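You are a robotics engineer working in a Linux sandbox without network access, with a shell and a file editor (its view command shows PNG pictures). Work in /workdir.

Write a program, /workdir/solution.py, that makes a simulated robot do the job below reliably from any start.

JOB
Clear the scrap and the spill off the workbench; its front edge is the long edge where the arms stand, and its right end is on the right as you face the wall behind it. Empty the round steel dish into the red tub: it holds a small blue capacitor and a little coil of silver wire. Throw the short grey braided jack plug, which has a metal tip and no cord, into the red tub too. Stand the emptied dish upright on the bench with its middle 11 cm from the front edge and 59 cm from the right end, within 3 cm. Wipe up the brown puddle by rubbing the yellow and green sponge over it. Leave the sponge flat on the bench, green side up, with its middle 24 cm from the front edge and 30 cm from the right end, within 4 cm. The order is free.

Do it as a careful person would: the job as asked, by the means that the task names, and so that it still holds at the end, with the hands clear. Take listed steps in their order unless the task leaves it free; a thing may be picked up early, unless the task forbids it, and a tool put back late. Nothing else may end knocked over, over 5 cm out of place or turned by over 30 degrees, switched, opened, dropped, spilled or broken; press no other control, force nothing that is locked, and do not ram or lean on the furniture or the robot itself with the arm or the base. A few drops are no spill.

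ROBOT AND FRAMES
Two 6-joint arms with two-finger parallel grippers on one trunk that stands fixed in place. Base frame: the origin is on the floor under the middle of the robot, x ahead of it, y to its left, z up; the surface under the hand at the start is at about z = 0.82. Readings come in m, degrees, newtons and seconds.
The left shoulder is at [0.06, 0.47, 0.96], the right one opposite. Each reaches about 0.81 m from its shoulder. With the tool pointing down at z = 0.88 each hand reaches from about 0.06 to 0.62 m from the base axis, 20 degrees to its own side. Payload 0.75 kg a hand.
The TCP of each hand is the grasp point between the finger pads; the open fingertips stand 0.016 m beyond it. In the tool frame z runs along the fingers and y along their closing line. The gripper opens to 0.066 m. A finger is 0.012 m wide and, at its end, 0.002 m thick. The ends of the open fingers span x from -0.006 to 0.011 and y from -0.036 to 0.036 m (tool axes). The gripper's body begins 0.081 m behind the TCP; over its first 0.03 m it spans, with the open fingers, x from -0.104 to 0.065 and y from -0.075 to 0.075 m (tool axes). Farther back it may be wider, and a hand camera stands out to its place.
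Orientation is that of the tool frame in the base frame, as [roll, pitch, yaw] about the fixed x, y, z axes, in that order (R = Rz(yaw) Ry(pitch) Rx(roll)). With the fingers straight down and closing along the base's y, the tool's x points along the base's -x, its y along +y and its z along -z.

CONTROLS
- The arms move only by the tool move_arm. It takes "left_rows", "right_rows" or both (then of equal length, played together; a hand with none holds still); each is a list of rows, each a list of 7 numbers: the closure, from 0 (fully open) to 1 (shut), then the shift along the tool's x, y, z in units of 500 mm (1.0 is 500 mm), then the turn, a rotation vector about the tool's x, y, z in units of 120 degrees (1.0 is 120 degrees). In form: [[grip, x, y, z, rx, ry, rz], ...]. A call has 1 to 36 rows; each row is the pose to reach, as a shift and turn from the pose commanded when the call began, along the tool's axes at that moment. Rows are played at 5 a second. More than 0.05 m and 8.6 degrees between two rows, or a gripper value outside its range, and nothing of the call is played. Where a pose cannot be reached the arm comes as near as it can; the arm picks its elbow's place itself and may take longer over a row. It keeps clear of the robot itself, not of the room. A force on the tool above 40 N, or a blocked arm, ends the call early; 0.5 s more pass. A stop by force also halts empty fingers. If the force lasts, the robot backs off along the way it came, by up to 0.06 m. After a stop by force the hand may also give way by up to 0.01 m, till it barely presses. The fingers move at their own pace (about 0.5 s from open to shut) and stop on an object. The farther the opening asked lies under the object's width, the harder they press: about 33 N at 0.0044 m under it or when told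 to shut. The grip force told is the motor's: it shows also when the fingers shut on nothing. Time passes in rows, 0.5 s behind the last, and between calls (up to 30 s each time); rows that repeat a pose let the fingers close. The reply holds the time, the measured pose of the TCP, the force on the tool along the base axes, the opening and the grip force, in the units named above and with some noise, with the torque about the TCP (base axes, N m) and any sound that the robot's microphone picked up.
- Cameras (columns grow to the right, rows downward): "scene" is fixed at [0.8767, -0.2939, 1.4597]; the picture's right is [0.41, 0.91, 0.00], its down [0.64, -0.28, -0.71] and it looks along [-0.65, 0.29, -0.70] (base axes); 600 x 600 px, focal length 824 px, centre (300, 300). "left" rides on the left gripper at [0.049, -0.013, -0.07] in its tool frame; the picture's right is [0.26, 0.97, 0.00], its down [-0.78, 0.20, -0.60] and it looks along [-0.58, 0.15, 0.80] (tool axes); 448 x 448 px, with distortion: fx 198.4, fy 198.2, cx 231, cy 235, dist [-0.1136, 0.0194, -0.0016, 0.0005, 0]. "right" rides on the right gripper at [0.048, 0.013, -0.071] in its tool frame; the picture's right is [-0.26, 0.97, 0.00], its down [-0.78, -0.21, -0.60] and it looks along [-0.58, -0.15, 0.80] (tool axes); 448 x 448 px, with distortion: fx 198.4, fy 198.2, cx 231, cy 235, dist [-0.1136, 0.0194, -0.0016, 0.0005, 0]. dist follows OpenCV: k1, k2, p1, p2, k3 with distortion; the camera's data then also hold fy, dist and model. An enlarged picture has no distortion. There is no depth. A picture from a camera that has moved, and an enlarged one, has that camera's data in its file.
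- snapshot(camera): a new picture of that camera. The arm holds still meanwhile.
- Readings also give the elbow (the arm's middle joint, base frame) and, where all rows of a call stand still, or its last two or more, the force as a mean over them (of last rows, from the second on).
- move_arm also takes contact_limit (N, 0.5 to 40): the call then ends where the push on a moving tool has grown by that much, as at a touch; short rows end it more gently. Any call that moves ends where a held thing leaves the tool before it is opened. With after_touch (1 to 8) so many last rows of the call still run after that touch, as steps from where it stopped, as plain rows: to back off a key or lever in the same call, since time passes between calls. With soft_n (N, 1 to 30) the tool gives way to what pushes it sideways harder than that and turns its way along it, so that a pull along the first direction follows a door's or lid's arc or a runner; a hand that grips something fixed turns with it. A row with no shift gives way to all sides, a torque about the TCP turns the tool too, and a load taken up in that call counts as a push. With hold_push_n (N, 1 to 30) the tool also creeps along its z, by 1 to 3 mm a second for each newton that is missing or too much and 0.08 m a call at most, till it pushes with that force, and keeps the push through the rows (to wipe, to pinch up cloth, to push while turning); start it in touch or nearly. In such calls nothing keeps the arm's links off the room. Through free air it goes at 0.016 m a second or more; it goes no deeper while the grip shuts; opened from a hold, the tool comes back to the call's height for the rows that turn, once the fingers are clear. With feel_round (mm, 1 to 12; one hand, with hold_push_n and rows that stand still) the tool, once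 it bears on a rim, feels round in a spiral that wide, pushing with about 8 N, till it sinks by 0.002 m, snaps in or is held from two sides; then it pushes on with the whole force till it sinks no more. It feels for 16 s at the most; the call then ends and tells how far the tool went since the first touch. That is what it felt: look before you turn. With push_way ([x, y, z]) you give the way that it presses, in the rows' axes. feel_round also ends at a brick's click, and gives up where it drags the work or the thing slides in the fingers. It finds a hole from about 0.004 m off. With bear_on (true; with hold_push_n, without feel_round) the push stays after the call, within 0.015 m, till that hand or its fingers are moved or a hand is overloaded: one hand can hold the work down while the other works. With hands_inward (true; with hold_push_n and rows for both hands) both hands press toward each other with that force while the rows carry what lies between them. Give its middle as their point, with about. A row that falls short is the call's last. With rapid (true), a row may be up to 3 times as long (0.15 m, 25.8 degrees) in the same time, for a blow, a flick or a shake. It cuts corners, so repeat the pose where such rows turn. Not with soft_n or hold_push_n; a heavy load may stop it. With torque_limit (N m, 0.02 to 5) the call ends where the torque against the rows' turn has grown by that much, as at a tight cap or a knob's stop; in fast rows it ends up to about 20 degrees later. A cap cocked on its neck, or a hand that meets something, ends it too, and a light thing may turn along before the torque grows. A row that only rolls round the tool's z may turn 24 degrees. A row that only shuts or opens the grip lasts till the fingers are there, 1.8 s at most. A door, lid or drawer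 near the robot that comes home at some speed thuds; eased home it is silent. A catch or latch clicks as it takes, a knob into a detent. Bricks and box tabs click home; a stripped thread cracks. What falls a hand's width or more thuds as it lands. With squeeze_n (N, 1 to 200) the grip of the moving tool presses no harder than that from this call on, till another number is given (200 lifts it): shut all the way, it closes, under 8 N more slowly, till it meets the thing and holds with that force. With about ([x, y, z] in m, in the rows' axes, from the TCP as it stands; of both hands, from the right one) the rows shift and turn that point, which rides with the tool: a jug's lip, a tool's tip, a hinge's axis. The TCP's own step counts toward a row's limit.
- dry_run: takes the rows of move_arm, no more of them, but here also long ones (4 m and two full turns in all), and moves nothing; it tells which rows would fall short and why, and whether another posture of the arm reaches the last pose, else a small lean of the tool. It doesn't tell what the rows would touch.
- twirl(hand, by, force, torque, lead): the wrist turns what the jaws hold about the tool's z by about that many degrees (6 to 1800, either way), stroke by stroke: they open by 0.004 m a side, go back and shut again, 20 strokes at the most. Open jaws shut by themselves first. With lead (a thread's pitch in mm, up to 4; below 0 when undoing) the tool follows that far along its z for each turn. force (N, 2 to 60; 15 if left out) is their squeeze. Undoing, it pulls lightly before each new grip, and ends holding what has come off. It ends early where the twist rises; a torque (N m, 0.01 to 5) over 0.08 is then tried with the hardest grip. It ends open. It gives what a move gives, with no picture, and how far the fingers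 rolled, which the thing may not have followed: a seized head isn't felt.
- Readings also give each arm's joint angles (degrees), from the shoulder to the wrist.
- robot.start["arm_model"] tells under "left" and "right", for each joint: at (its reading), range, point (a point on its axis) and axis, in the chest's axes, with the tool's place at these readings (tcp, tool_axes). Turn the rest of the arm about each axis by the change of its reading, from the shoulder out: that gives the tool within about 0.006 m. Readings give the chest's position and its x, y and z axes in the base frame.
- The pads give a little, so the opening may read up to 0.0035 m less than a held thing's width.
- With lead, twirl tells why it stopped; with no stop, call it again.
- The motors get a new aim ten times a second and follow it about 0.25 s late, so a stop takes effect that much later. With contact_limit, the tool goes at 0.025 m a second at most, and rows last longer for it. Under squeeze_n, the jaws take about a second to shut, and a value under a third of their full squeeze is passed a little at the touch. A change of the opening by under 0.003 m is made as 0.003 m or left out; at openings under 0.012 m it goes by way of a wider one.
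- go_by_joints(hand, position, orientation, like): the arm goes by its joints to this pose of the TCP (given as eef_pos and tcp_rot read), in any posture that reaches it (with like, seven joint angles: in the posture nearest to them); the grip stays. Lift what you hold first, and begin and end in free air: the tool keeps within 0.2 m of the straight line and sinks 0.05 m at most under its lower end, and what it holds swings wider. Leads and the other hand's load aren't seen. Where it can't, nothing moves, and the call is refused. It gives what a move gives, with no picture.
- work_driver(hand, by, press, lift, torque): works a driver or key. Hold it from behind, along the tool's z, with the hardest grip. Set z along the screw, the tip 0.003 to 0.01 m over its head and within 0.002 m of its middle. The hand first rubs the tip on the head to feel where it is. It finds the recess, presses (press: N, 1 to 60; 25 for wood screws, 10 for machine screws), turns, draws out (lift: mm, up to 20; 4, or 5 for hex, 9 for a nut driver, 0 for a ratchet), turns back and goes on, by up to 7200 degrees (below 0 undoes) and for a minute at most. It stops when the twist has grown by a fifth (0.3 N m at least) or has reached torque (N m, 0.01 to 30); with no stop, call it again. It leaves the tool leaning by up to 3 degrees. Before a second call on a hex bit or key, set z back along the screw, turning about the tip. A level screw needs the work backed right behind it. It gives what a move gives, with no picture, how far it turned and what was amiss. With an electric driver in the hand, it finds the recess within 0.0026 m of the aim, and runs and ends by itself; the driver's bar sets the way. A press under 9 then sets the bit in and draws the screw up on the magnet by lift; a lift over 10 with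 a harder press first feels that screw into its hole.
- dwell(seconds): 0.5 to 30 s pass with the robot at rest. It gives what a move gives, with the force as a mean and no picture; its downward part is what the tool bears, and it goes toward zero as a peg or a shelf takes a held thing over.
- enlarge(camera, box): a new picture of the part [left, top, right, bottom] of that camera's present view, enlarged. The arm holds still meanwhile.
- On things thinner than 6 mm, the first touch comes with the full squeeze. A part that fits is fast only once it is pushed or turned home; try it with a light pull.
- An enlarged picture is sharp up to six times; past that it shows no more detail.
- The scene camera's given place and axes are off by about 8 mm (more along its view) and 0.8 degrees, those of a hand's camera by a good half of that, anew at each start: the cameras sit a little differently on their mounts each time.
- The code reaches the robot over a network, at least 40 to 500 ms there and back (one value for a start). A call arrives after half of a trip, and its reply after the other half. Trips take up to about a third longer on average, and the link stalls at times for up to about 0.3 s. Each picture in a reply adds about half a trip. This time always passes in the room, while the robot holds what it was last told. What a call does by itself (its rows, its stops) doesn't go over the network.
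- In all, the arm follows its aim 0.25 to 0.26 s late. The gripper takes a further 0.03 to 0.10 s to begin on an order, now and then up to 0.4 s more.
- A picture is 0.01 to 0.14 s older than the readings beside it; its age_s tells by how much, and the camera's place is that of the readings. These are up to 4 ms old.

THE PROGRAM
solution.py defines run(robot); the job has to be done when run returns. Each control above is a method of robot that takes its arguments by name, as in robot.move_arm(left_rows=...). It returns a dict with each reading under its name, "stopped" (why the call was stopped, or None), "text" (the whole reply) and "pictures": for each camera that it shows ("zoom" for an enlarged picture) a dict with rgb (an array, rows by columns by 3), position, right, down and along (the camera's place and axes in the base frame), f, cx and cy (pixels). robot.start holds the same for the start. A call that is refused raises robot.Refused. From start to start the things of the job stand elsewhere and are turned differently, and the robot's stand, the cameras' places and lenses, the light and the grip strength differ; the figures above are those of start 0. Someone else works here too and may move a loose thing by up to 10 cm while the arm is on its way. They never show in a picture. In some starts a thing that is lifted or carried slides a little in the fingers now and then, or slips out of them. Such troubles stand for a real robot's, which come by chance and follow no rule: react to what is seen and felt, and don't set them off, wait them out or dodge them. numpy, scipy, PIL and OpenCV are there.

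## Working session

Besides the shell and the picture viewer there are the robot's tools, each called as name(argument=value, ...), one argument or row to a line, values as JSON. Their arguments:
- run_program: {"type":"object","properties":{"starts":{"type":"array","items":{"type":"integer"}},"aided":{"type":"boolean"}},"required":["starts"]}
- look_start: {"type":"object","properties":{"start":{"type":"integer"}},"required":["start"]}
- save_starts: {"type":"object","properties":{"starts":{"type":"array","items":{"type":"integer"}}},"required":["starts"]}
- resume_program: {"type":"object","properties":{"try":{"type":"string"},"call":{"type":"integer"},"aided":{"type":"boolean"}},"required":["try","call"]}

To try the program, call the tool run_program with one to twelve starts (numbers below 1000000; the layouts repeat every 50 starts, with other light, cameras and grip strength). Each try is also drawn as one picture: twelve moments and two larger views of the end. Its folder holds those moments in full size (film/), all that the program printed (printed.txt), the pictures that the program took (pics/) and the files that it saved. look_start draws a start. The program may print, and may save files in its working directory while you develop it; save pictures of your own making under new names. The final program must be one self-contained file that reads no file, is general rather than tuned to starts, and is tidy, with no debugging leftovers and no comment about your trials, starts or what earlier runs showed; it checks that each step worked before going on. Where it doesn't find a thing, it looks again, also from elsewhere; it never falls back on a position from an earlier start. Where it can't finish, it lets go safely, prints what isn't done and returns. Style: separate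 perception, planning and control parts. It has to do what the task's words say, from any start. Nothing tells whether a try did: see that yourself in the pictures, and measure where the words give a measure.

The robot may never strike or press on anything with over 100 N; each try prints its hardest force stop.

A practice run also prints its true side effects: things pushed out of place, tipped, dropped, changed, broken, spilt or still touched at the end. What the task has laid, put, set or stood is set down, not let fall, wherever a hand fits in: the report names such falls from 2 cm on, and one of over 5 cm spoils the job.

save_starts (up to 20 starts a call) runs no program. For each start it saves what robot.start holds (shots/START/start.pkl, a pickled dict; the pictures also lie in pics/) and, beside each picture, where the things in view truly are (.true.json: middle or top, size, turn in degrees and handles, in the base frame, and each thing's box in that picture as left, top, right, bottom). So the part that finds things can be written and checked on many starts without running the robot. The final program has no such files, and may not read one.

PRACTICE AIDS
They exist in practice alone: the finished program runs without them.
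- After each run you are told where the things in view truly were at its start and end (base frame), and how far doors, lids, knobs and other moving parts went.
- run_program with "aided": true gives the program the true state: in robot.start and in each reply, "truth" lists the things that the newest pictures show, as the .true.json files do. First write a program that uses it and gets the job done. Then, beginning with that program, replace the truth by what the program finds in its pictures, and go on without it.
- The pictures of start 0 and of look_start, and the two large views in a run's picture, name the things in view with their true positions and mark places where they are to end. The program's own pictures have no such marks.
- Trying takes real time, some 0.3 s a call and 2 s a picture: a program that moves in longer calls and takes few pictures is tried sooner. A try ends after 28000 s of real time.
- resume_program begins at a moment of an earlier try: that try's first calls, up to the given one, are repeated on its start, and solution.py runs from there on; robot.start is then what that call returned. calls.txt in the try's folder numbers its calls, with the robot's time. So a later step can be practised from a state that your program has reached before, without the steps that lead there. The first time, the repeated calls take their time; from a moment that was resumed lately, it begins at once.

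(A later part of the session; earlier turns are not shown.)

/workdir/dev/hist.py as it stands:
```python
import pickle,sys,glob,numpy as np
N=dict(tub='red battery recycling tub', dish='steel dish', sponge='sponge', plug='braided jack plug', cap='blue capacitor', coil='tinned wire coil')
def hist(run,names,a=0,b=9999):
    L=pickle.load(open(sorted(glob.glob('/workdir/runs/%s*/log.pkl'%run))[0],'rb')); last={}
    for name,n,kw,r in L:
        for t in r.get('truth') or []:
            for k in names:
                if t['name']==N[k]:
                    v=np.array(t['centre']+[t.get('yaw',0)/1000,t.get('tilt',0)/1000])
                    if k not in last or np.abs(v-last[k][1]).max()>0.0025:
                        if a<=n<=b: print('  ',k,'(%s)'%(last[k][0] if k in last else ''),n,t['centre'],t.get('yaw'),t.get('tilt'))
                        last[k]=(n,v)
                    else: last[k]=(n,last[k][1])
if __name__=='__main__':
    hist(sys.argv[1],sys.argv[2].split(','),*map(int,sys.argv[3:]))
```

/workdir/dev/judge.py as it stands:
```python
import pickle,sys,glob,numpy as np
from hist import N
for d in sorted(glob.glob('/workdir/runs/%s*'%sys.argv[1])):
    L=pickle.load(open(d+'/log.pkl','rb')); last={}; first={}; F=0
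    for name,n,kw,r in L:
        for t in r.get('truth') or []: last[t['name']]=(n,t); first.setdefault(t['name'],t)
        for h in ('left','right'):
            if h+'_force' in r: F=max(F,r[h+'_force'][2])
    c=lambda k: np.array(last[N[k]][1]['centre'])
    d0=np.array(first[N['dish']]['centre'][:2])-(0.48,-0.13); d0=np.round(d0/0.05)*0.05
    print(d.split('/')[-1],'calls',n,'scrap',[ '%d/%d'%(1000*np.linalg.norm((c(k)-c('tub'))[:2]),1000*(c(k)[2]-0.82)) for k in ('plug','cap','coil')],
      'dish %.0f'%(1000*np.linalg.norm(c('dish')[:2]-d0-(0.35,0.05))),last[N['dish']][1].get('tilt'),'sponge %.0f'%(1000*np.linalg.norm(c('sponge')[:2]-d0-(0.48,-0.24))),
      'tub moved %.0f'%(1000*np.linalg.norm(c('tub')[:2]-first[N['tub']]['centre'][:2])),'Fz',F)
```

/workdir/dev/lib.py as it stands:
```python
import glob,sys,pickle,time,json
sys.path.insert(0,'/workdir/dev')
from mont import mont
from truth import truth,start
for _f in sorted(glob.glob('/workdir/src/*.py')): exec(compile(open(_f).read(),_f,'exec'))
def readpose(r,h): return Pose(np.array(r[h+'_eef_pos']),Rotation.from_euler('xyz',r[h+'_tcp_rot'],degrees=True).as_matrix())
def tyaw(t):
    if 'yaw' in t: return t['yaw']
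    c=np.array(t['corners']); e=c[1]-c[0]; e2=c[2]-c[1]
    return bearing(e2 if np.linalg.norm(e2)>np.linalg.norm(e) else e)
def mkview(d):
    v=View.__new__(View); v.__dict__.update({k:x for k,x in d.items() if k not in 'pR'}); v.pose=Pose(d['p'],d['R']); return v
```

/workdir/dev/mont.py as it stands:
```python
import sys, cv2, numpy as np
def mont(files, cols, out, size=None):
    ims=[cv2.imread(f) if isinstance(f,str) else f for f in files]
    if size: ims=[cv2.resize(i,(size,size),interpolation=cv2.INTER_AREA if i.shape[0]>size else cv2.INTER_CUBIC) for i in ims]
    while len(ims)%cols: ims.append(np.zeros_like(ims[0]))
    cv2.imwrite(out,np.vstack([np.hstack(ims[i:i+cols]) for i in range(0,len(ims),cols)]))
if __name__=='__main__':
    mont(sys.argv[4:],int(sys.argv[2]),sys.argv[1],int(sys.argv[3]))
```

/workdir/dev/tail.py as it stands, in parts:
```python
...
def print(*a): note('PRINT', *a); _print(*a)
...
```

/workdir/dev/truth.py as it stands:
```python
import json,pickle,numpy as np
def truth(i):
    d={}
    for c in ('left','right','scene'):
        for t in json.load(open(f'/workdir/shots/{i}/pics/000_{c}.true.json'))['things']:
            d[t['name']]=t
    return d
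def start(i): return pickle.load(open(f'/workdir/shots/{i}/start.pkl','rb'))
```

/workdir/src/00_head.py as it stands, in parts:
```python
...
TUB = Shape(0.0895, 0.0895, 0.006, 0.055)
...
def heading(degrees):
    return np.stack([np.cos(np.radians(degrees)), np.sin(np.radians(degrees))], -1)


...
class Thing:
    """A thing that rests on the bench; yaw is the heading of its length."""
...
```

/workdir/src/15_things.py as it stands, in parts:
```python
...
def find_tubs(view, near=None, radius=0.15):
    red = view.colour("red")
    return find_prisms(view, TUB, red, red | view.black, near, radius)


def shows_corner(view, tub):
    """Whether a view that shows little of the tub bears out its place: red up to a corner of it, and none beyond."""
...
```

```bash
cd /workdir/dev; cat > t_corner.py <<'E'
from lib import *
rng=np.random.default_rng(0)
for run in sorted(glob.glob('/workdir/runs/037*')):
    out=[]
    for tag,load,k,d,xy,yaw in pickle.load(open(run+'/tubs.pkl','rb')):
        if load!='dish': continue
        v=mkview(d); t=Thing(TUB,xy,yaw); fit=bool(find_tubs(v,xy,0.14)); c=shows_corner(v,t)
        false=[sum(shows_corner(v,Thing(TUB,xy+r*heading(a),yaw+rng.uniform(-8,8))) for a in range(0,360,30)) for r in (0.015,0.03,0.07)]
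        out.append('%s%d:%s%s%s'%(tag[0],k,'F' if fit else '-','C' if c else '-',''.join(map(str,false)) if any(false) else ''))
    print(run[-9:],' '.join(out),flush=True)
E
python3 -W ignore t_corner.py; python3 judge.py 037 2>&1 | cut -c1-200 | tail -9; grep -h -E "STEP|PRINT|STOP" ../runs/037_start372/notes.txt ../runs/037_start549/notes.txt | cut -c1-110
```

```text
_start159 s0:-- s1:FC s2:FC o0:FC200 o1:-C110 o2:-C110
_start170 s0:-C100 s1:-C200 s2:-C300 o0:-C300 o1:FC o2:FC
_start172 s0:-- s1:FC200 s2:FC100 o0:-C100 o1:FC110 o2:FC110
_start209 s0:-- s1:FC s2:FC o0:FC210 o1:-C200 o2:FC200
_start372 s0:-- s1:-C300 s2:-C100 o0:FC100 o1:FC200 o2:FC300
_start547 s0:-- s1:FC s2:FC o0:-C210 o1:-C100 o2:-C100
_start549 s0:-- s1:FC s2:FC o0:-- o1:FC200 o2:FC100
_start597 s0:-- s1:FC s2:FC o0:-C300 o1:FC o2:FC
037_start159 calls 144 scrap ['16/6', '45/17', '31/5'] dish 2 0 sponge 3 tub moved 0 Fz 10.4
037_start170 calls 150 scrap ['11/6', '26/8', '42/9'] dish 4 0 sponge 4 tub moved 0 Fz 7.9
037_start172 calls 149 scrap ['27/6', '43/8', '29/5'] dish 1 0 sponge 1 tub moved 4 Fz 9.0
037_start209 calls 145 scrap ['15/6', '36/8', '33/5'] dish 0 0 sponge 4 tub moved 0 Fz 8.5
037_start372 calls 169 scrap ['29/6', '36/8', '28/5'] dish 4 0 sponge 2 tub moved 0 Fz 7.7
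037_start547 calls 149 scrap ['5/6', '30/8', '19/9'] dish 3 0 sponge 1 tub moved 0 Fz 13.0
037_start549 calls 171 scrap ['16/6', '22/8', '13/5'] dish 4 0 sponge 1 tub moved 0 Fz 9.1
037_start597 calls 155 scrap ['2/6', '15/8', '39/5'] dish 2 0 sponge 5 tub moved 0 Fz 11.5
  0   0.0 #### STEP survey
 17  15.9 #### STEP throw_plug
 57 119.6 #### STEP empty_dish
112 234.4 #### STEP wipe
121 255.4 STOP stopped in row 1 (right hand): the held thing left the tool; the commanded pose is now the meas
145 323.5 #### STEP lay_sponge
154 344.6 STOP stopped in row 2 (right hand): the held thing left the tool; the commanded pose is now the meas
169 371.6 PRINT Done.
  0   0.0 #### STEP survey
 17  15.9 #### STEP throw_plug
 56 115.0 #### STEP empty_dish
117 247.0 #### STEP wipe
126 268.8 STOP stopped in row 2 (right hand): the held thing left the tool; the commanded pose is now the meas
149 337.2 #### STEP lay_sponge
158 360.6 STOP stopped in row 1 (right hand): the held thing left the tool; the commanded pose is now the meas
171 387.6 PRINT Done.
```

```bash
cd /workdir; for r in 372 549; do echo == $r; awk '$1>=131 && $1<=150' runs/037_start$r/notes.txt | grep -E "plan_sponge_rest|moved|grip|find sponge|look" | cut -c1-215 | head -19; done; cat dev/shots.py
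```

```text
== 372
132 297.2     moved right Pose([ 0.332 -0.144  0.842] yaw 45.0 tilt 0.0) err [-2.5  4.1 -0.2] [ 0.5  0.2 -0.2] F [10.5, 16.8, -0.2] w 0.0415
133 298.6     moved right Pose([ 0.332 -0.144  0.864] yaw 45.0 tilt 0.0) err [ 1.2 -3.9 -3.5] [-0.7  0.2 -0. ] F [-1.9, -0.7, -9.6] w 0.0413
134 298.6   look right 71 Pose([ 0.3332 -0.148   0.8609] yaw 45.0 tilt 0.7) [-4.3  0.1 -0.6] [ 3.3 -0.4 -1.7]
134 298.6 plan_sponge_rest -0.592 Thing(0.4320 -0.2460 0.0) [-0.074 -0.     0.   ]
136 305.6     moved right Pose([ 0.432 -0.246  0.864] yaw 0.0 tilt 0.0) err [ 0.4 -0.4 -0.5] [ 0.2  0.  -0.1] F [-14, -8.9, 0.8] w 0.0413
137 305.6   look right 71 Pose([ 0.4348 -0.2467  0.8627] yaw -0.1 tilt 0.8) [-1.9 -0.2 -1.4] [ 3.  -1.3 -1.7]
138 308.4     moved right Pose([ 0.432 -0.246  0.845] yaw 0.0 tilt 0.0) err [-0.9  1.   0.8] [ 0.1  0.  -0.2] F [2.1, 1.7, 5.3] w 0.0413
139 310.2 grip right [0.066] 0.066 0
141 317.8     moved right Pose([ 0.3568 -0.2447  0.8947] yaw -0.1 tilt 0.3) err [ 1.  -2.6  0. ] [ 0.1 -0.3 -0.1] F [-0.5, -1.2, -10.8] w 0.066
142 319.0     moved right Pose([ 0.3578 -0.2473  0.916 ] yaw -0.2 tilt 0.6) err [ 0.  -0.2  0.1] [-0.1  0.  -0. ] F [-2.5, 0.4, -11] w 0.066
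143 323.5     moved right Pose([ 0.2191 -0.311   1.1   ] yaw 45.0 tilt 0.0) err [-0.4  1.9 -0.2] [0.4 0.  0.2] F [1.4, 0.8, -10] w 0.066
144 323.5 find sponge [Thing(0.3626 -0.2347 175.3)] true [[0.359, -0.228, 0.836], None, None]
146 323.5 find sponge [Thing(0.3626 -0.2348 175.3)] true [[0.359, -0.228, 0.836], None, None]
147 330.6     moved right Pose([ 0.3617 -0.246   0.9105] yaw -4.7 tilt 18.0) err [ 1.2 -2.5 -0.9] [-0.6  0.3 -0.1] F [2.2, 2.7, 6.7] w 0.066
148 330.6   look right 72 Pose([ 0.3652 -0.2491  0.9132] yaw -5.5 tilt 16.9) [ 0.4 -0.9  2.2] [ 2.5 -1.4 -2.3]
148 330.6 find sponge [Thing(0.3621 -0.2343 175.6)] true [[0.359, -0.228, 0.836], None, None]
149 334.6     moved right Pose([ 0.3612 -0.2455  0.8835] yaw -4.4 tilt 18.0) err [-0.3  0.2 -0.8] [0.1 0.  0.1] F [2.8, 1.3, 7] w 0.066
150 334.6   look right 70 Pose([ 0.3615 -0.2459  0.8822] yaw -4.6 tilt 17.9) [ 1.  -1.4  1.7] [ 2.3 -1.5 -2.6]
150 334.6 find sponge [Thing(0.3620 -0.2343 175.5)] true [[0.359, -0.228, 0.836], None, None]
== 549
131 283.1   look right 74 Pose([ 0.3854 -0.1407  0.8651] yaw 45.7 tilt 0.6) [-1.8  0.6 -0.6] [ 3.9  1.1 -1.3]
136 309.1     moved right Pose([ 0.384 -0.14   0.842] yaw 45.0 tilt 0.0) err [ 0.1 -0.6 -0.9] [-0.2 -0.   0.1] F [-9.9, -6.4, 3.9] w 0.0418
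137 310.6     moved right Pose([ 0.384 -0.14   0.864] yaw 45.0 tilt 0.0) err [ 2.3 -4.3 -5.9] [-0.7  0.3 -0.3] F [-1.4, -1, -10.7] w 0.0414
138 310.6   look right 72 Pose([ 0.3862 -0.1443  0.8584] yaw 44.7 tilt 0.7) [-1.9  0.6 -0.3] [ 3.9  1.1 -1.3]
138 310.6 plan_sponge_rest -0.592 Thing(0.4845 -0.2400 0.0) [-0.074 -0.     0.   ]
140 318.0     moved right Pose([ 0.4845 -0.24    0.864 ] yaw 0.0 tilt 0.0) err [-0.3 -0.5  1.1] [-0.   0.2 -0.3] F [-16.4, -9.1, 0.4] w 0.0414
141 318.0   look right 65 Pose([ 0.4854 -0.2398  0.8647] yaw -0.0 tilt 0.8) [-0.7  1.3 -0.7] [ 3.9  0.2 -1. ]
142 321.1     moved right Pose([ 0.4845 -0.24    0.845 ] yaw 0.0 tilt 0.0) err [-0.4  0.9 -1.3] [ 0.3  0.1 -0.3] F [-15.8, -8.3, 1.2] w 0.0416
143 322.9 grip right [0.066] 0.0655 0
145 330.6     moved right Pose([ 0.41   -0.2388  0.8931] yaw -0.3 tilt 0.3) err [-0.1 -1.6  0.1] [ 0.1 -0.1 -0.5] F [-0.9, 0.4, -9.8] w 0.0655
146 331.9     moved right Pose([ 0.4099 -0.2404  0.916 ] yaw -0.8 tilt 0.4) err [1.2 0.2 0.2] [-0.  -0.1 -0. ] F [-0.4, 0, -10.1] w 0.0655
147 337.2     moved right Pose([ 0.2774 -0.4118  1.1   ] yaw 15.0 tilt 0.0) err [-2.1 -1.1 -0.8] [-0.2 -0.2  0.2] F [2.2, 1.5, -10.1] w 0.0655
148 337.2 find sponge [Thing(0.4132 -0.2388 177.5)] true [[0.409, -0.238, 0.836], None, None]
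150 337.2 find sponge [Thing(0.4132 -0.2388 177.5)] true [[0.409, -0.238, 0.836], None, None]
from lib import *
def pics(run,a=0,b=9999,cams=None):
    L=pickle.load(open(sorted(glob.glob('/workdir/runs/%s*/log.pkl'%run))[0],'rb'))
    return [(n,c,p) for name,n,kw,r in L if a<=n<=b for c,p in (r.get('pictures') or {}).items() if cams is None or c in cams]
def show(P,cols=4,size=336,out='/workdir/dev/m1.png'):
    ims=[]
    for n,c,p in P:
        im=cv2.resize((255*(p['rgb'][...,::-1]/255.)**0.7).astype(np.uint8),(size,size),interpolation=cv2.INTER_AREA)
        cv2.putText(im,'%d %s'%(n,c),(4,14),0,0.5,(0,255,255),1); ims.append(im)
    mont(ims,cols,out)
if __name__=='__main__':
    P=pics(sys.argv[1],int(sys.argv[2]),int(sys.argv[3]),sys.argv[4].split(',') if len(sys.argv)>4 and sys.argv[4]!='-' else None)
    show(P,*(int(x) for x in sys.argv[5:]))
```

```bash
cd /workdir; ls; ls src dev; cat dev/build.sh; wc -l src/*.py
```

```text
dev
pics
runs
shots
solution.py
src
start0
dev:
a.txt
an1.py
an2.py
base0.py
build.sh
cam.py
cams.py
coil.pkl
coil_data.py
dishdata.py
e1.py
e2.py
e3.py
e4.py
edge_start0.pkl
edge_start1.pkl
edge_start2.pkl
edge_start3.pkl
edge_start4.pkl
edge_start5.pkl
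edge_start6.pkl
edge_start7.pkl
edge_start8.pkl
edge_start9.pkl
edgedata.py
exp1.py
exp2.py
exp3.py
exp4.py
exp_half.py
exp_spill.py
exp_tub.py
final_v1.py
final_v2.py
fing.py
force.npy
held.pkl
held_data.py
held_fit.py
held_fit2.py
helddata.py
hist.py
judge.py
lag2.py
lag3.py
lag4.py
lagdata.py
lib.py
m1.png
m2.png
map1.png
map4.png
mont.py
moved.py
other.py
p0.txt
p1.txt
play_013_start14.pkl
play_013_start2.pkl
play_013_start5.pkl
play_013_start6.pkl
play_013_start8.pkl
play_013_start9.pkl
plugdata.py
pud.pkl
pud.py
pud2.py
pud3.py
pud4.py
pud5.py
rec.py
reg.py
replay.py
shots.py
src_v1
sub.py
summ.py
survey
survey_data.py
t0.py
t1.py
t2.py
t3.py
t4.py
t_152.py
t_42.py
t_coil0.py
t_coil1.py
t_corner.py
t_dish.py
t_dish2.py
t_dish3.py
t_dish4.py
t_dish5.py
t_dishgrip.py
t_edge.py
t_edge2.py
t_edge_prep.py
t_edge_show.py
t_elbow.py
t_force.py
t_fz.py
t_held.py
t_held2.py
t_hue.py
t_loc.py
t_park.py
t_plan.py
t_plat.py
t_plat2.py
t_plug.py
t_plug2.py
t_plug3.py
t_plug4.py
t_pud.py
t_ranges.py
t_rough.py
t_scene.py
t_screen.py
t_tub.py
t_tub2.py
t_tub3.py
t_var.py
tail.py
truth.py
tub.pkl
tub2.pkl
tub_data.py
tub_data2.py

src:
00_head.py
10_see.py
15_things.py
20_plan.py
30_control.py
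40_job.py
cd /workdir; if [ "$1" = final ]; then cat src/*.py > solution.py; else cat src/*.py dev/rec.py dev/tail.py $1 > solution.py; fi; python -B -c "import solution"; rm -rf __pycache__
  174 src/00_head.py
  375 src/10_see.py
  284 src/15_things.py
  418 src/20_plan.py
  195 src/30_control.py
  469 src/40_job.py
 1915 total
```

```bash
cd /workdir; cat src/00_head.py src/10_see.py
```

```text
"""Clears a workbench with two arms: scrap into the tub, dish and sponge to their places, puddle wiped up.

Perception  matches the grain of the bench top between the cameras. That yields one map of the bench,
            the true pose of a hand from one picture, and the places of the things.
Planning    chooses hands, grasps and paths that are in reach and clear of the things on the bench.
Control     moves the hands to true poses.
Job         runs the steps and checks each one.

Lengths are in metres and angles in degrees, in the robot's base frame.
"""
import copy
import re
from collections import Counter
from contextlib import suppress
from dataclasses import dataclass, replace
from functools import cached_property
from itertools import product
from typing import NamedTuple

import cv2
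import numpy as np
from scipy.ndimage import map_coordinates
from scipy.optimize import least_squares, minimize
from scipy.spatial.transform import Rotation

BENCH_Z = 0.82
HANDS = ("left", "right")

# Goals: distance from the front edge, distance from the right end.
GOALS = {"dish": (0.11, 0.59), "sponge": (0.24, 0.30)}


@dataclass(frozen=True)
class Shape:
    """An upright prism with rounded corners."""
    length: float
    width: float
    corner: float
    height: float

    @property
    def round(self):
        return self.length == 2 * self.corner

    @property
    def hull(self):
        """Points round the foot and the top, in the shape's own frame."""
        spokes = heading(np.arange(15, 360, 30.0))
        ring = np.sign(spokes) * (np.array([self.length, self.width]) / 2 - self.corner) + self.corner * spokes
        ring = np.r_[ring, (ring + np.roll(ring, 1, axis=0)) / 2]
        return np.concatenate([np.c_[ring, np.full(len(ring), z)] for z in (0, self.height)])


TUB = Shape(0.0895, 0.0895, 0.006, 0.055)
SPONGE = Shape(0.095, 0.065, 0.008, 0.031)
DISH = Shape(0.079, 0.079, 0.0395, 0.029)
PLUG = Shape(0.044, 0.007, 0.003, 0.007)
CAPACITOR = Shape(0.019, 0.0125, 0.002, 0.0125)
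COIL = Shape(0.016, 0.016, 0.008, 0.01)

FULL_OPENING = 0.066
FINGERTIP = 0.016  # how far the fingertips stand beyond the TCP
X_AXIS, Y_AXIS, UP = np.eye(3)
FINGERS_DOWN = np.diag([-1.0, 1.0, -1.0])


class Failed(Exception):
    """A step could not be done."""


TROUBLES = (Failed, ValueError, cv2.error)  # a fit can also break down on a poor picture


# ---------------------------------------------------------------- geometry

def turn(axis, degrees):
    """The rotation about an axis; either may be an array of many."""
    vectors = np.asarray(axis, float) * np.asarray(degrees, float)[..., None]
    return Rotation.from_rotvec(vectors.reshape(-1, 3), degrees=True).as_matrix().reshape(vectors.shape + (3,))


def turn_between(a, b):
    """The rotation vector, in base axes, that takes orientation a to b."""
    return Rotation.from_matrix(b @ a.T).as_rotvec(degrees=True)


def wrapped(degrees):
    return (degrees + 180) % 360 - 180


def heading(degrees):
    return np.stack([np.cos(np.radians(degrees)), np.sin(np.radians(degrees))], -1)


def bearing(vector):
    return np.degrees(np.arctan2(vector[..., 1], vector[..., 0]))


def at_height(xy, height=0.0):
    """The point at this height over the bench."""
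    xy = np.asarray(xy, float)[..., :2]
    return np.concatenate([xy, np.full(xy.shape[:-1] + (1,), BENCH_Z + height)], -1)


def distance(a, b):
    return float(np.linalg.norm(np.subtract(a, b)))


@dataclass(frozen=True, eq=False)
class Pose:
    """A position and an orientation, or arrays of many."""
    p: np.ndarray
    R: np.ndarray

    @classmethod
    def stack(cls, poses):
        return cls(np.array([pose.p for pose in poses]), np.array([pose.R for pose in poses]))

    def __getitem__(self, index):
        return Pose(self.p[index], self.R[index])

    def __matmul__(self, other):
        """Chains two poses, or carries points from this frame into its parent."""
        if isinstance(other, Pose):
            return Pose(self.p + (self.R @ other.p[..., None])[..., 0], self.R @ other.R)
        return (self.p if self.p.ndim == 1 else self.p[..., None, :]) + other @ np.swapaxes(self.R, -1, -2)

    def inverse(self):
        back = np.swapaxes(self.R, -1, -2)
        return Pose(-(back @ self.p[..., None])[..., 0], back)

    def raised(self, height):
        return self.shifted(height * UP)

    def shifted(self, shift):
        return Pose(self.p + shift, self.R)

    def nudged(self, change):
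        """Shifted by the first three numbers and turned by the last three (radians)."""
        return Pose(self.p + change[:3], Rotation.from_rotvec(change[3:]).as_matrix() @ self.R)

    def toward(self, other, share):
        return Pose(self.p + share * (other.p - self.p), turn(turn_between(self.R, other.R), share) @ self.R)


@dataclass(frozen=True, eq=False)
class Thing:
    """A thing that rests on the bench; yaw is the heading of its length."""
    shape: Shape
    xy: np.ndarray
    yaw: float = 0.0

    @property
    def pose(self):
        return Pose(at_height(self.xy), turn(UP, self.yaw))

    @property
    def hull(self):
        return self.pose @ self.shape.hull

    def turned_like(self, other):
        """The same thing, its yaw given as near to the other's as its symmetry allows."""
        if self.shape.round:
            return replace(self, yaw=other.yaw)
        folds = 4 if self.shape.length == self.shape.width else 2
        return replace(self, yaw=other.yaw + wrapped(folds * (self.yaw - other.yaw)) / folds)

    def outside(self, points):
        """The signed distance of points from the footprint."""
        s = self.shape
        local = np.abs((np.asarray(points)[..., :2] - self.xy) @ heading(np.array([self.yaw, self.yaw + 90])).T)
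        over = local - [s.length / 2 - s.corner, s.width / 2 - s.corner]
        return np.linalg.norm(np.maximum(over, 0), axis=-1) + np.minimum(over.max(-1), 0) - s.corner


# ---------------------------------------------------------------- perception: pictures

# Hue range and least chroma, relative to the colour of the bench.
COLOURS = {"red": (-20, 23, 0.22), "brown": (27, 74, 0.16), "yellow to green": (73, 172, 0.24),
           "green": (128, 172, 0.24), "blue": (212, 275, 0.20)}
WORK_AREA = (np.array([0.17, -0.45]), np.array([0.68, 0.50]))


def blur(image, sigma):
    return cv2.GaussianBlur(np.asarray(image, np.float32), (0, 0), sigma)


def masked_blur(image, mask, sigma):
    return blur(image * mask, sigma) / (blur(mask, sigma) + 1e-4)


def grown(mask, radius):
    """The mask dilated, or eroded for a negative radius."""
    kernel = cv2.getStructuringElement(cv2.MORPH_ELLIPSE, (2 * abs(radius) + 1,) * 2)
    return (cv2.dilate if radius > 0 else cv2.erode)(mask.astype(np.uint8), kernel) > 0


def blobs(mask, least):
    """The connected parts of at least so many cells, the largest first."""
    count, labels, stats, _ = cv2.connectedComponentsWithStats(mask.astype(np.uint8))
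    areas = stats[:, cv2.CC_STAT_AREA]
    return [labels == k for k in sorted(range(1, count), key=lambda k: -areas[k]) if areas[k] >= least]


def filled(mask):
    """The convex hull of a mask."""
    hull = cv2.convexHull(np.argwhere(mask)[:, ::-1].astype(np.int32))
    return cv2.fillConvexPoly(np.zeros(mask.shape, np.uint8), hull, 1) > 0


def sample(image, uv):
    return map_coordinates(np.asarray(image, np.float32), np.moveaxis(uv[..., ::-1], -1, 0), order=1, mode="nearest")


class Grid:
    """Square cells on the bench; rows run along x and columns along y."""

    def __init__(self, low, high, step=0.001):
        self.step = step
        self.low = np.round(np.asarray(low, float) / step) * step
        self.shape = tuple(np.maximum(np.round((np.asarray(high) - self.low) / step).astype(int), 2))

    @classmethod
    def around(cls, xy, radius, step=0.001):
        return cls(np.asarray(xy[:2]) - radius, np.asarray(xy[:2]) + radius, step)

    def place(self, cell):
        return self.low + np.asarray(cell) * self.step

    def cell(self, xy):
        return (np.asarray(xy)[..., :2] - self.low) / self.step

    def points(self, height=0.0):
        return at_height(self.place(np.moveaxis(np.indices(self.shape), 0, -1)), height)


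class View:
    """A picture with its camera's pose. Colours are given relative to tint, the colour of the bench."""

    def __init__(self, picture, tint=None):
        self.rgb = np.asarray(picture["rgb"])
        axes = np.array([picture["right"], picture["down"], picture["along"]], float).T
        self.pose = Pose(np.array(picture["position"], float), Rotation.from_matrix(axes).as_matrix())
        self.focal = np.array([picture["f"], picture.get("fy", picture["f"])], float)
        self.centre = np.array([picture["cx"], picture["cy"]], float) - 0.5
        self.distortion = np.array(picture.get("dist", np.zeros(5)), float)
        self.fingers = np.zeros(self.rgb.shape[:2], bool)
        self.tint = self._bench_colour() if tint is None else tint

    def _bench_colour(self):
        uv = np.moveaxis(np.indices(self.rgb.shape[:2])[::-1, 3::6, 3::6], 0, -1).reshape(-1, 2)
        xy = self.on_plane(uv)[:, :2]
        colours = self.rgb[uv[:, 1], uv[:, 0]].astype(float) + 4
        pale = (colours.mean(1) > 62) & (colours.min(1) > 0.55 * colours.max(1))
        on_bench = pale & np.all((xy > (0.28, -0.4)) & (xy < (0.6, 0.45)), axis=1)
        return np.median(colours[on_bench if on_bench.sum() > 60 else slice(None)], axis=0)

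    def at(self, pose):
        view = copy.copy(self)
        view.pose = pose
        return view

    def hidden_by(self, *hulls):
        """The same view, in which what each set of points encloses counts as covered."""
        view, mask = copy.copy(self), np.zeros(self.fingers.shape, np.uint8)
        for hull in hulls:
            if np.all((hull - self.pose.p) @ self.pose.R[:, 2] > 0):
                cv2.fillConvexPoly(mask, cv2.convexHull(np.round(self.project(hull)).astype(np.int32)), 1)
        view.fingers = self.fingers | grown(mask, 4)
        return view

    def project(self, points):
        q = (np.asarray(points) - self.pose.p) @ self.pose.R
        x, y = np.clip(np.moveaxis(q[..., :2] / np.maximum(q[..., 2:], 1e-4), -1, 0), -5, 5)
        k1, k2, p1, p2, k3 = self.distortion
        r = x * x + y * y
        radial = 1 + r * (k1 + r * (k2 + r * k3))
        bent = [x * radial + 2 * p1 * x * y + p2 * (r + 2 * x * x), y * radial + p1 * (r + 2 * y * y) + 2 * p2 * x * y]
        return np.stack(bent, -1) * self.focal + self.centre

    def on_plane(self, uv, height=0.0):
        """Where the rays through these pixels meet the level plane at this height over the bench."""
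        bent = ((np.asarray(uv, float) - self.centre) / self.focal).reshape(-1, 1, 2)
        steps = (cv2.TERM_CRITERIA_COUNT, 20, 0)
        flat = cv2.undistortPointsIter(bent, np.eye(3), self.distortion, None, None, steps).reshape(-1, 2)
        rays = np.c_[flat, np.ones(len(flat))] @ self.pose.R.T
        return self.pose.p + rays * ((BENCH_Z + height - self.pose.p[2]) / np.minimum(rays[:, 2:], -1e-3))

    def shows(self, uv):
        inside = np.all((uv > 1) & (uv < np.array(self.fingers.shape[::-1]) - 2), axis=-1)
        return inside & (sample(self.fingers, uv) < 0.01)

    def plan(self, grid, height, *images):
        """Which cells of a level plane are in view, then each image as seen from above on that plane."""
        uv = self.project(grid.points(height)).astype(np.float32)
        middle = self.on_plane(np.array(self.fingers.shape[::-1]) / 2, height)[0]
        sigma = max(0.4 * grid.step / self.pixel_size(middle), 0.1)
        warped = [cv2.remap(blur(image, sigma), uv, None, cv2.INTER_LINEAR, borderMode=cv2.BORDER_REPLICATE)
                  for image in images]
        return self.shows(uv), *warped

    def pixel_size(self, points):
        """About how much of the bench one pixel covers at these points."""
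        ray = np.asarray(points) - self.pose.p
        far = np.linalg.norm(ray, axis=-1)
        off_axis = np.maximum(ray @ self.pose.R[:, 2] / far, 0.05)
        return far / self.focal[0] * off_axis / np.sqrt(np.maximum(-ray[..., 2] / far, 0.01))

    @cached_property
    def light(self):
        return np.log((self.rgb.mean(-1, dtype=np.float32) + 4) / np.float32(self.tint.mean()))

    @cached_property
    def _hue_chroma(self):
        logs = np.log((blur(self.rgb, 0.7) + 4) / self.tint.astype(np.float32))
        a, b = logs[..., 0] - logs[..., 1], logs[..., 1] - logs[..., 2]
        return (np.degrees(np.arctan2(b, a)) + 60) % 360 - 60, np.hypot(a, b)

    @property
    def chroma(self):
        return self._hue_chroma[1]

    @property
    def black(self):
        """Where the robot itself, or another black thing, may hide something."""
        return self.fingers | ((self.light < -0.7) & (self.chroma < 0.22))

    def colour(self, name):
        low, high, least = COLOURS[name]
        hue, chroma = self._hue_chroma
        return (hue > low) & (hue < high) & (chroma > least) & (self.light > -2.2) & ~self.fingers


# ---------------------------------------------------------------- perception: the bench and the cameras

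def grain(view, grid):
    """The speckle of the bare bench at unit contrast, and the cells in which it shows."""
    seen, light, chroma = view.plan(grid, 0.0, view.light, view.chroma)
    smooth = blur(light, 2.0)
    other = ~seen | (blur(chroma, 1.5) > 0.15) | (smooth < -0.8) | (np.abs(smooth - blur(light, 5.0)) > 0.06)
    bare = ~grown(other, 3) & (view.pixel_size(grid.points()) < 0.003)
    speckle = (blur(light, 1.0) - masked_blur(light, bare, 4.0)) * bare
    contrast = np.sqrt(masked_blur(speckle ** 2, bare, 10))
    bare &= contrast > 0.003
    return np.clip(speckle / (contrast + 1e-4), -2.5, 2.5) * bare, bare


class BenchMap:
    """The grain of the bench top, against which a picture's true camera pose is found."""
    PATCH = 16

    def __init__(self, view):
        self.grid = Grid((0.02, -0.80), (0.86, 0.70))
        self.grain, self.known = grain(view, self.grid)

    def add(self, view):
        speckle, bare = grain(view, self.grid)
        new = bare & ~self.known
        self.grain[new] = speckle[new]
        self.known |= new

    def _matches(self, view, search):
        """Middles of patches where the view puts them, and where the map has them."""
        half, reach = self.PATCH, self.PATCH + search
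        span, margin = min(0.42, 2.2 * (view.pose.p[2] - BENCH_Z)), (search + 2) * self.grid.step
        grid = Grid(np.maximum(view.pose.p[:2] - span, self.grid.low + margin),
                    np.minimum(view.pose.p[:2] + span, self.grid.place(self.grid.shape) - margin))
        speckle, bare = grain(view, grid)
        top, left = np.round(self.grid.cell(grid.low)).astype(int)
        known = self.known[top:top + bare.shape[0], left:left + bare.shape[1]]
        size = (2 * half + 1,) * 2
        usable = (cv2.blur(bare.astype(np.float32), size) > 0.65) & (cv2.blur(known.astype(np.float32), size) > 0.5)
        usable[:half] = usable[-half - 1:] = usable[:, :half] = usable[:, -half - 1:] = False
        stride = max(7, int(np.sqrt(usable.sum() / 70)))
        pairs = []
        for r, c in np.argwhere(usable[::stride, ::stride]) * stride:
            area = self.grain[top + r - reach:top + r + reach + 1, left + c - reach:left + c + reach + 1]
            patch = speckle[r - half:r + half + 1, c - half:c + half + 1]
            score = cv2.matchTemplate(area, patch, cv2.TM_CCORR) / patch.size
            i, j = np.unravel_index(score.argmax(), score.shape)
            if score[i, j] > 0.25 and 0 < i < 2 * search and 0 < j < 2 * search:
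                sides = np.array([[score[i - 1, j], score[i + 1, j]], [score[i, j - 1], score[i, j + 1]]])
                peak = (i, j) + (sides[:, 0] - sides[:, 1]) / (2 * sides.sum(1) - 4 * score[i, j] - 1e-9)
                pairs.append([grid.place((r, c)), grid.place((r, c) + peak - search)])
        return np.array(pairs).reshape(-1, 2, 2).transpose(1, 0, 2)

    def locate(self, guess, search=70):
        """The view at its true pose with its ties to the map (points, pixels), or None."""
        view = guess
        for cells, tolerance in ((search, 0.003), (10, 0.0015), (4, 0.001)):
            seen, mapped = self._matches(view, cells)
            if len(seen) < 10:
                return None
            fitting = cv2.findHomography(seen, mapped, cv2.RANSAC, tolerance, maxIters=4000)[1]
            if fitting is None or fitting.sum() < (10 if cells == search else 20):
                return None
            fitting = fitting.ravel() > 0
            points, pixels = at_height(mapped[fitting]), view.project(at_height(seen[fitting]))

            def misfit(change):
                pixel_errors = guess.at(guess.pose.nudged(change)).project(points) - pixels
                return np.r_[pixel_errors.ravel() / 0.5, change[:3] / 0.015, change[3:] / 0.08]

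            change = least_squares(misfit, np.zeros(6), x_scale=[0.01] * 3 + [0.05] * 3, loss="soft_l1").x
            if np.linalg.norm(change[:3]) > 0.09 or np.linalg.norm(change[3:]) > 0.22:
                return None
            view = guess.at(guess.pose.nudged(change))
        view.ties = points, pixels
        return view


def adjust_scene_camera(scene, hand_views):
    """The scene camera's pose that agrees best with the hands' pictures and the arms' readings.

    hand_views holds, for each picture, the view as read, the TCP as read and the view located on the scene's map.
    """
    in_scene = [scene.project(located.ties[0]) for _, _, located in hand_views]

    def misfit(changes):
        changes = changes.reshape(-1, 6)
        camera = scene.at(scene.pose.nudged(changes[0]))
        errors = [changes[0, :3] @ scene.pose.R / (0.006, 0.006, 0.012), changes[0, 3:] / 0.01]
        for (read, tcp, located), uv, change in zip(hand_views, in_scene, changes[1:]):
            pose = located.pose.nudged(change)
            errors += [(located.at(pose).project(camera.on_plane(uv)) - located.ties[1]).ravel() / 0.3,
                       (pose @ (read.pose.inverse() @ tcp) - tcp) / (0.008, 0.008, 0.005),
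                       turn_between(read.pose.R, pose.R) / 4]
        return np.concatenate(errors)

    count = len(hand_views) + 1
    fit = least_squares(misfit, np.zeros(6 * count), x_scale=0.01, loss="soft_l1", max_nfev=25)
    return scene.pose.nudged(fit.x[:6])


@dataclass(frozen=True, eq=False)
class BenchEdges:
    """The bench's front right corner, the way into the bench and the way along it."""
    corner: np.ndarray
    inward: np.ndarray
    leftward: np.ndarray

    def place(self, from_front, from_right):
        return self.corner + from_front * self.inward + from_right * self.leftward

    def measure(self, xy):
        """How far a place is from the front edge and from the right end."""
        return (xy - self.corner) @ self.inward, (xy - self.corner) @ self.leftward


def find_edges(views):
    """The bench's front and right edges, or None unless both show.

    The top is where located views agree on the grain; near its border, an edge is a straight step in all of them.
    """
    grid = Grid((0.08, -0.80), (0.70, 0.40))
    grains, bares = zip(*(grain(view, grid) for view in views))
    # Straight lines off the bench can agree by chance, so they are taken out.
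    grains = [(g - cv2.blur(g, (1, 21)) - cv2.blur(g, (21, 1))) * bare for g, bare in zip(grains, bares)]
    witnesses = np.sum(bares, axis=0)
    pairs = np.maximum(witnesses * (witnesses - 1), 1)
    agreement = (np.sum(grains, axis=0) ** 2 - np.sum(np.square(grains), axis=0)) / pairs
    top = np.any(blobs(grown(grown(blur(agreement, 4) > 0.22, -4), 4), 1500), axis=0)
    if top.sum() < 20000:
        return None
    row = np.argmax(top.sum(1) > 0.3 * top.sum(1).max())
    column = np.argmax(top[row:row + 250].sum(0) > 50)
    rough = grid.place((row, column))
    steps, shown = ([], []), []
    for view in views:
        seen, light = view.plan(grid, 0.0, view.light)
        shown.append(np.float32(grown(seen & (view.pixel_size(grid.points()) < 0.0035), -6)))
        for axis, sigmas in enumerate(((6, 1.3), (1.3, 6))):
            slope = np.gradient(cv2.GaussianBlur(light, (0, 0), sigmas[0], sigmaY=sigmas[1]), axis=axis)
            steps[axis].append(shown[-1] * np.abs(slope) / (np.abs(slope) + 0.02))

    def best_line(axis, start, length, yaws):
        """The strength, yaw and offset of the best line near the one that runs from start.

        What lies off the bench's plane makes a line in one view only, so a line's best view doesn't count.
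        """
        lines = []
        for yaw in yaws:
            normal, along = heading(yaw + 90 * np.array([axis, 1 - axis]))
            offsets = (start + length / 2 * np.eye(2)[1 - axis]) @ normal + np.arange(-0.025, 0.012, 0.0005)
            points = offsets[:, None, None] * normal + (start @ along + np.arange(0.01, length, 0.004))[:, None] * along
            uv = grid.cell(points)[..., ::-1]
            step, count = (np.array([sample(image, uv).sum(1) for image in images]) for images in (steps[axis], shown))
            step, weight = step / np.maximum(count, 1), np.minimum(count / 25, 1)
            votes = weight * (step - np.median(step, axis=1, keepdims=True))
            strength = (votes.sum(0) - votes.max(0)) / np.maximum(weight.sum(0) - 1, 1)
            lines.append((strength.max(), yaw, offsets[strength.argmax()]))
        return max(lines)

    front_strength, yaw, front = best_line(0, rough, 0.75, np.arange(-4, 4.1, 0.1))
    end_strength, _, end = best_line(1, rough, 0.2, [yaw])
    inward, leftward = heading(yaw), heading(yaw + 90)
    if end_strength < 0.15:  # the floor beyond may be just as bright; then the end is where the agreement stops
        end = rough @ leftward if np.mean(witnesses[row:row + 200, column - 30:column] > 1) > 0.3 else None
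    if front_strength < 0.15 or end is None:
        return None
    return BenchEdges(front * inward + end * leftward, inward, leftward)


def finger_edges(opening, side):
    """Three edges of a finger's outline in the tool frame, as (from, to): lower edge, tip and outer ridge."""
    low, high = (np.array([x, side * opening / 2, FINGERTIP - 0.001]) for x in (-0.0042, 0.0054))
    outer = high + (0, side * 0.0019, 0)
    return [(low + 0.03 * np.array([-0.357, side * 0.102, -1]), low), (low, high),
            (outer, outer + 0.018 * np.array([0.2, side * 0.456, -1]))]


def calibrate_mount(view, mount, opening):
    """The camera's true pose in the tool frame, from the fingers' outline against the bench; None if it is unclear."""
    shares = np.linspace(0.1, 0.9, 9)[:, None]
    edges = [(a + shares * (b - a), side) for side in (-1, 1) for a, b in finger_edges(opening, side)]
    points = np.concatenate([edge for edge, _ in edges])
    outward = []
    for edge, side in edges:
        first, last = view.at(mount).project(edge[[0, -1]])
        outward += [side * np.array([last[1] - first[1], first[0] - last[0]]) / distance(first, last)] * len(edge)
    outward = np.array(outward)

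    def contrast(shifts, light, gap):
        uv = view.at(mount).project(points - np.reshape(shifts, (-1, 1, 3)))
        return np.clip(sample(light, uv + gap * outward) - sample(light, uv - gap * outward), -0.3, 1.0).mean(1)

    brightness = np.exp(view.light)
    shifts = np.moveaxis(np.mgrid[-12:13, -12:13, -12:13:2], 0, -1).reshape(-1, 3) * 0.001
    rough = shifts[contrast(shifts, blur(brightness, 1.2), 2.0).argmax()]
    sharp = blur(brightness, 0.6)
    fit = minimize(lambda shift: -contrast(shift, sharp, 1.0)[0], rough, method="Nelder-Mead",
                   options={"initial_simplex": rough + 0.001 * np.eye(4, 3), "xatol": 2e-5, "fatol": 1e-5})
    return mount.shifted(fit.x) if contrast(fit.x, sharp, 3.0)[0] > 0.35 else None


def finger_mask(view, mount, opening):
    """The pixels of a hand camera's view that its own fingers cover."""
    mask = np.zeros(view.rgb.shape[:2], np.uint8)
    for side in (-1, 1):
        (lower, low), _, (outer, ridge) = finger_edges(opening, side)
        root = [low + 2.6 * (lower - low), outer + 3.6 * (ridge - outer)]
        outline = np.concatenate([np.linspace(a, b, 12) for a, b in ((root[0], low), (outer, root[1]))])
        uv = view.at(mount).project(outline)
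        far = uv[[-1, 0]] + [[side * 900, 500], [0, 900]]
        cv2.fillPoly(mask, [np.round(np.r_[uv, far]).astype(np.int32)], 1)
    dark = [part for part in blobs(grown(view.black, -2), 400) if (part & (mask > 0)).any()]
    near = grown(mask, int(0.22 * view.focal[0])) if dark else False
    return grown((mask > 0) | (np.any(dark, axis=0) & near), 3)
```

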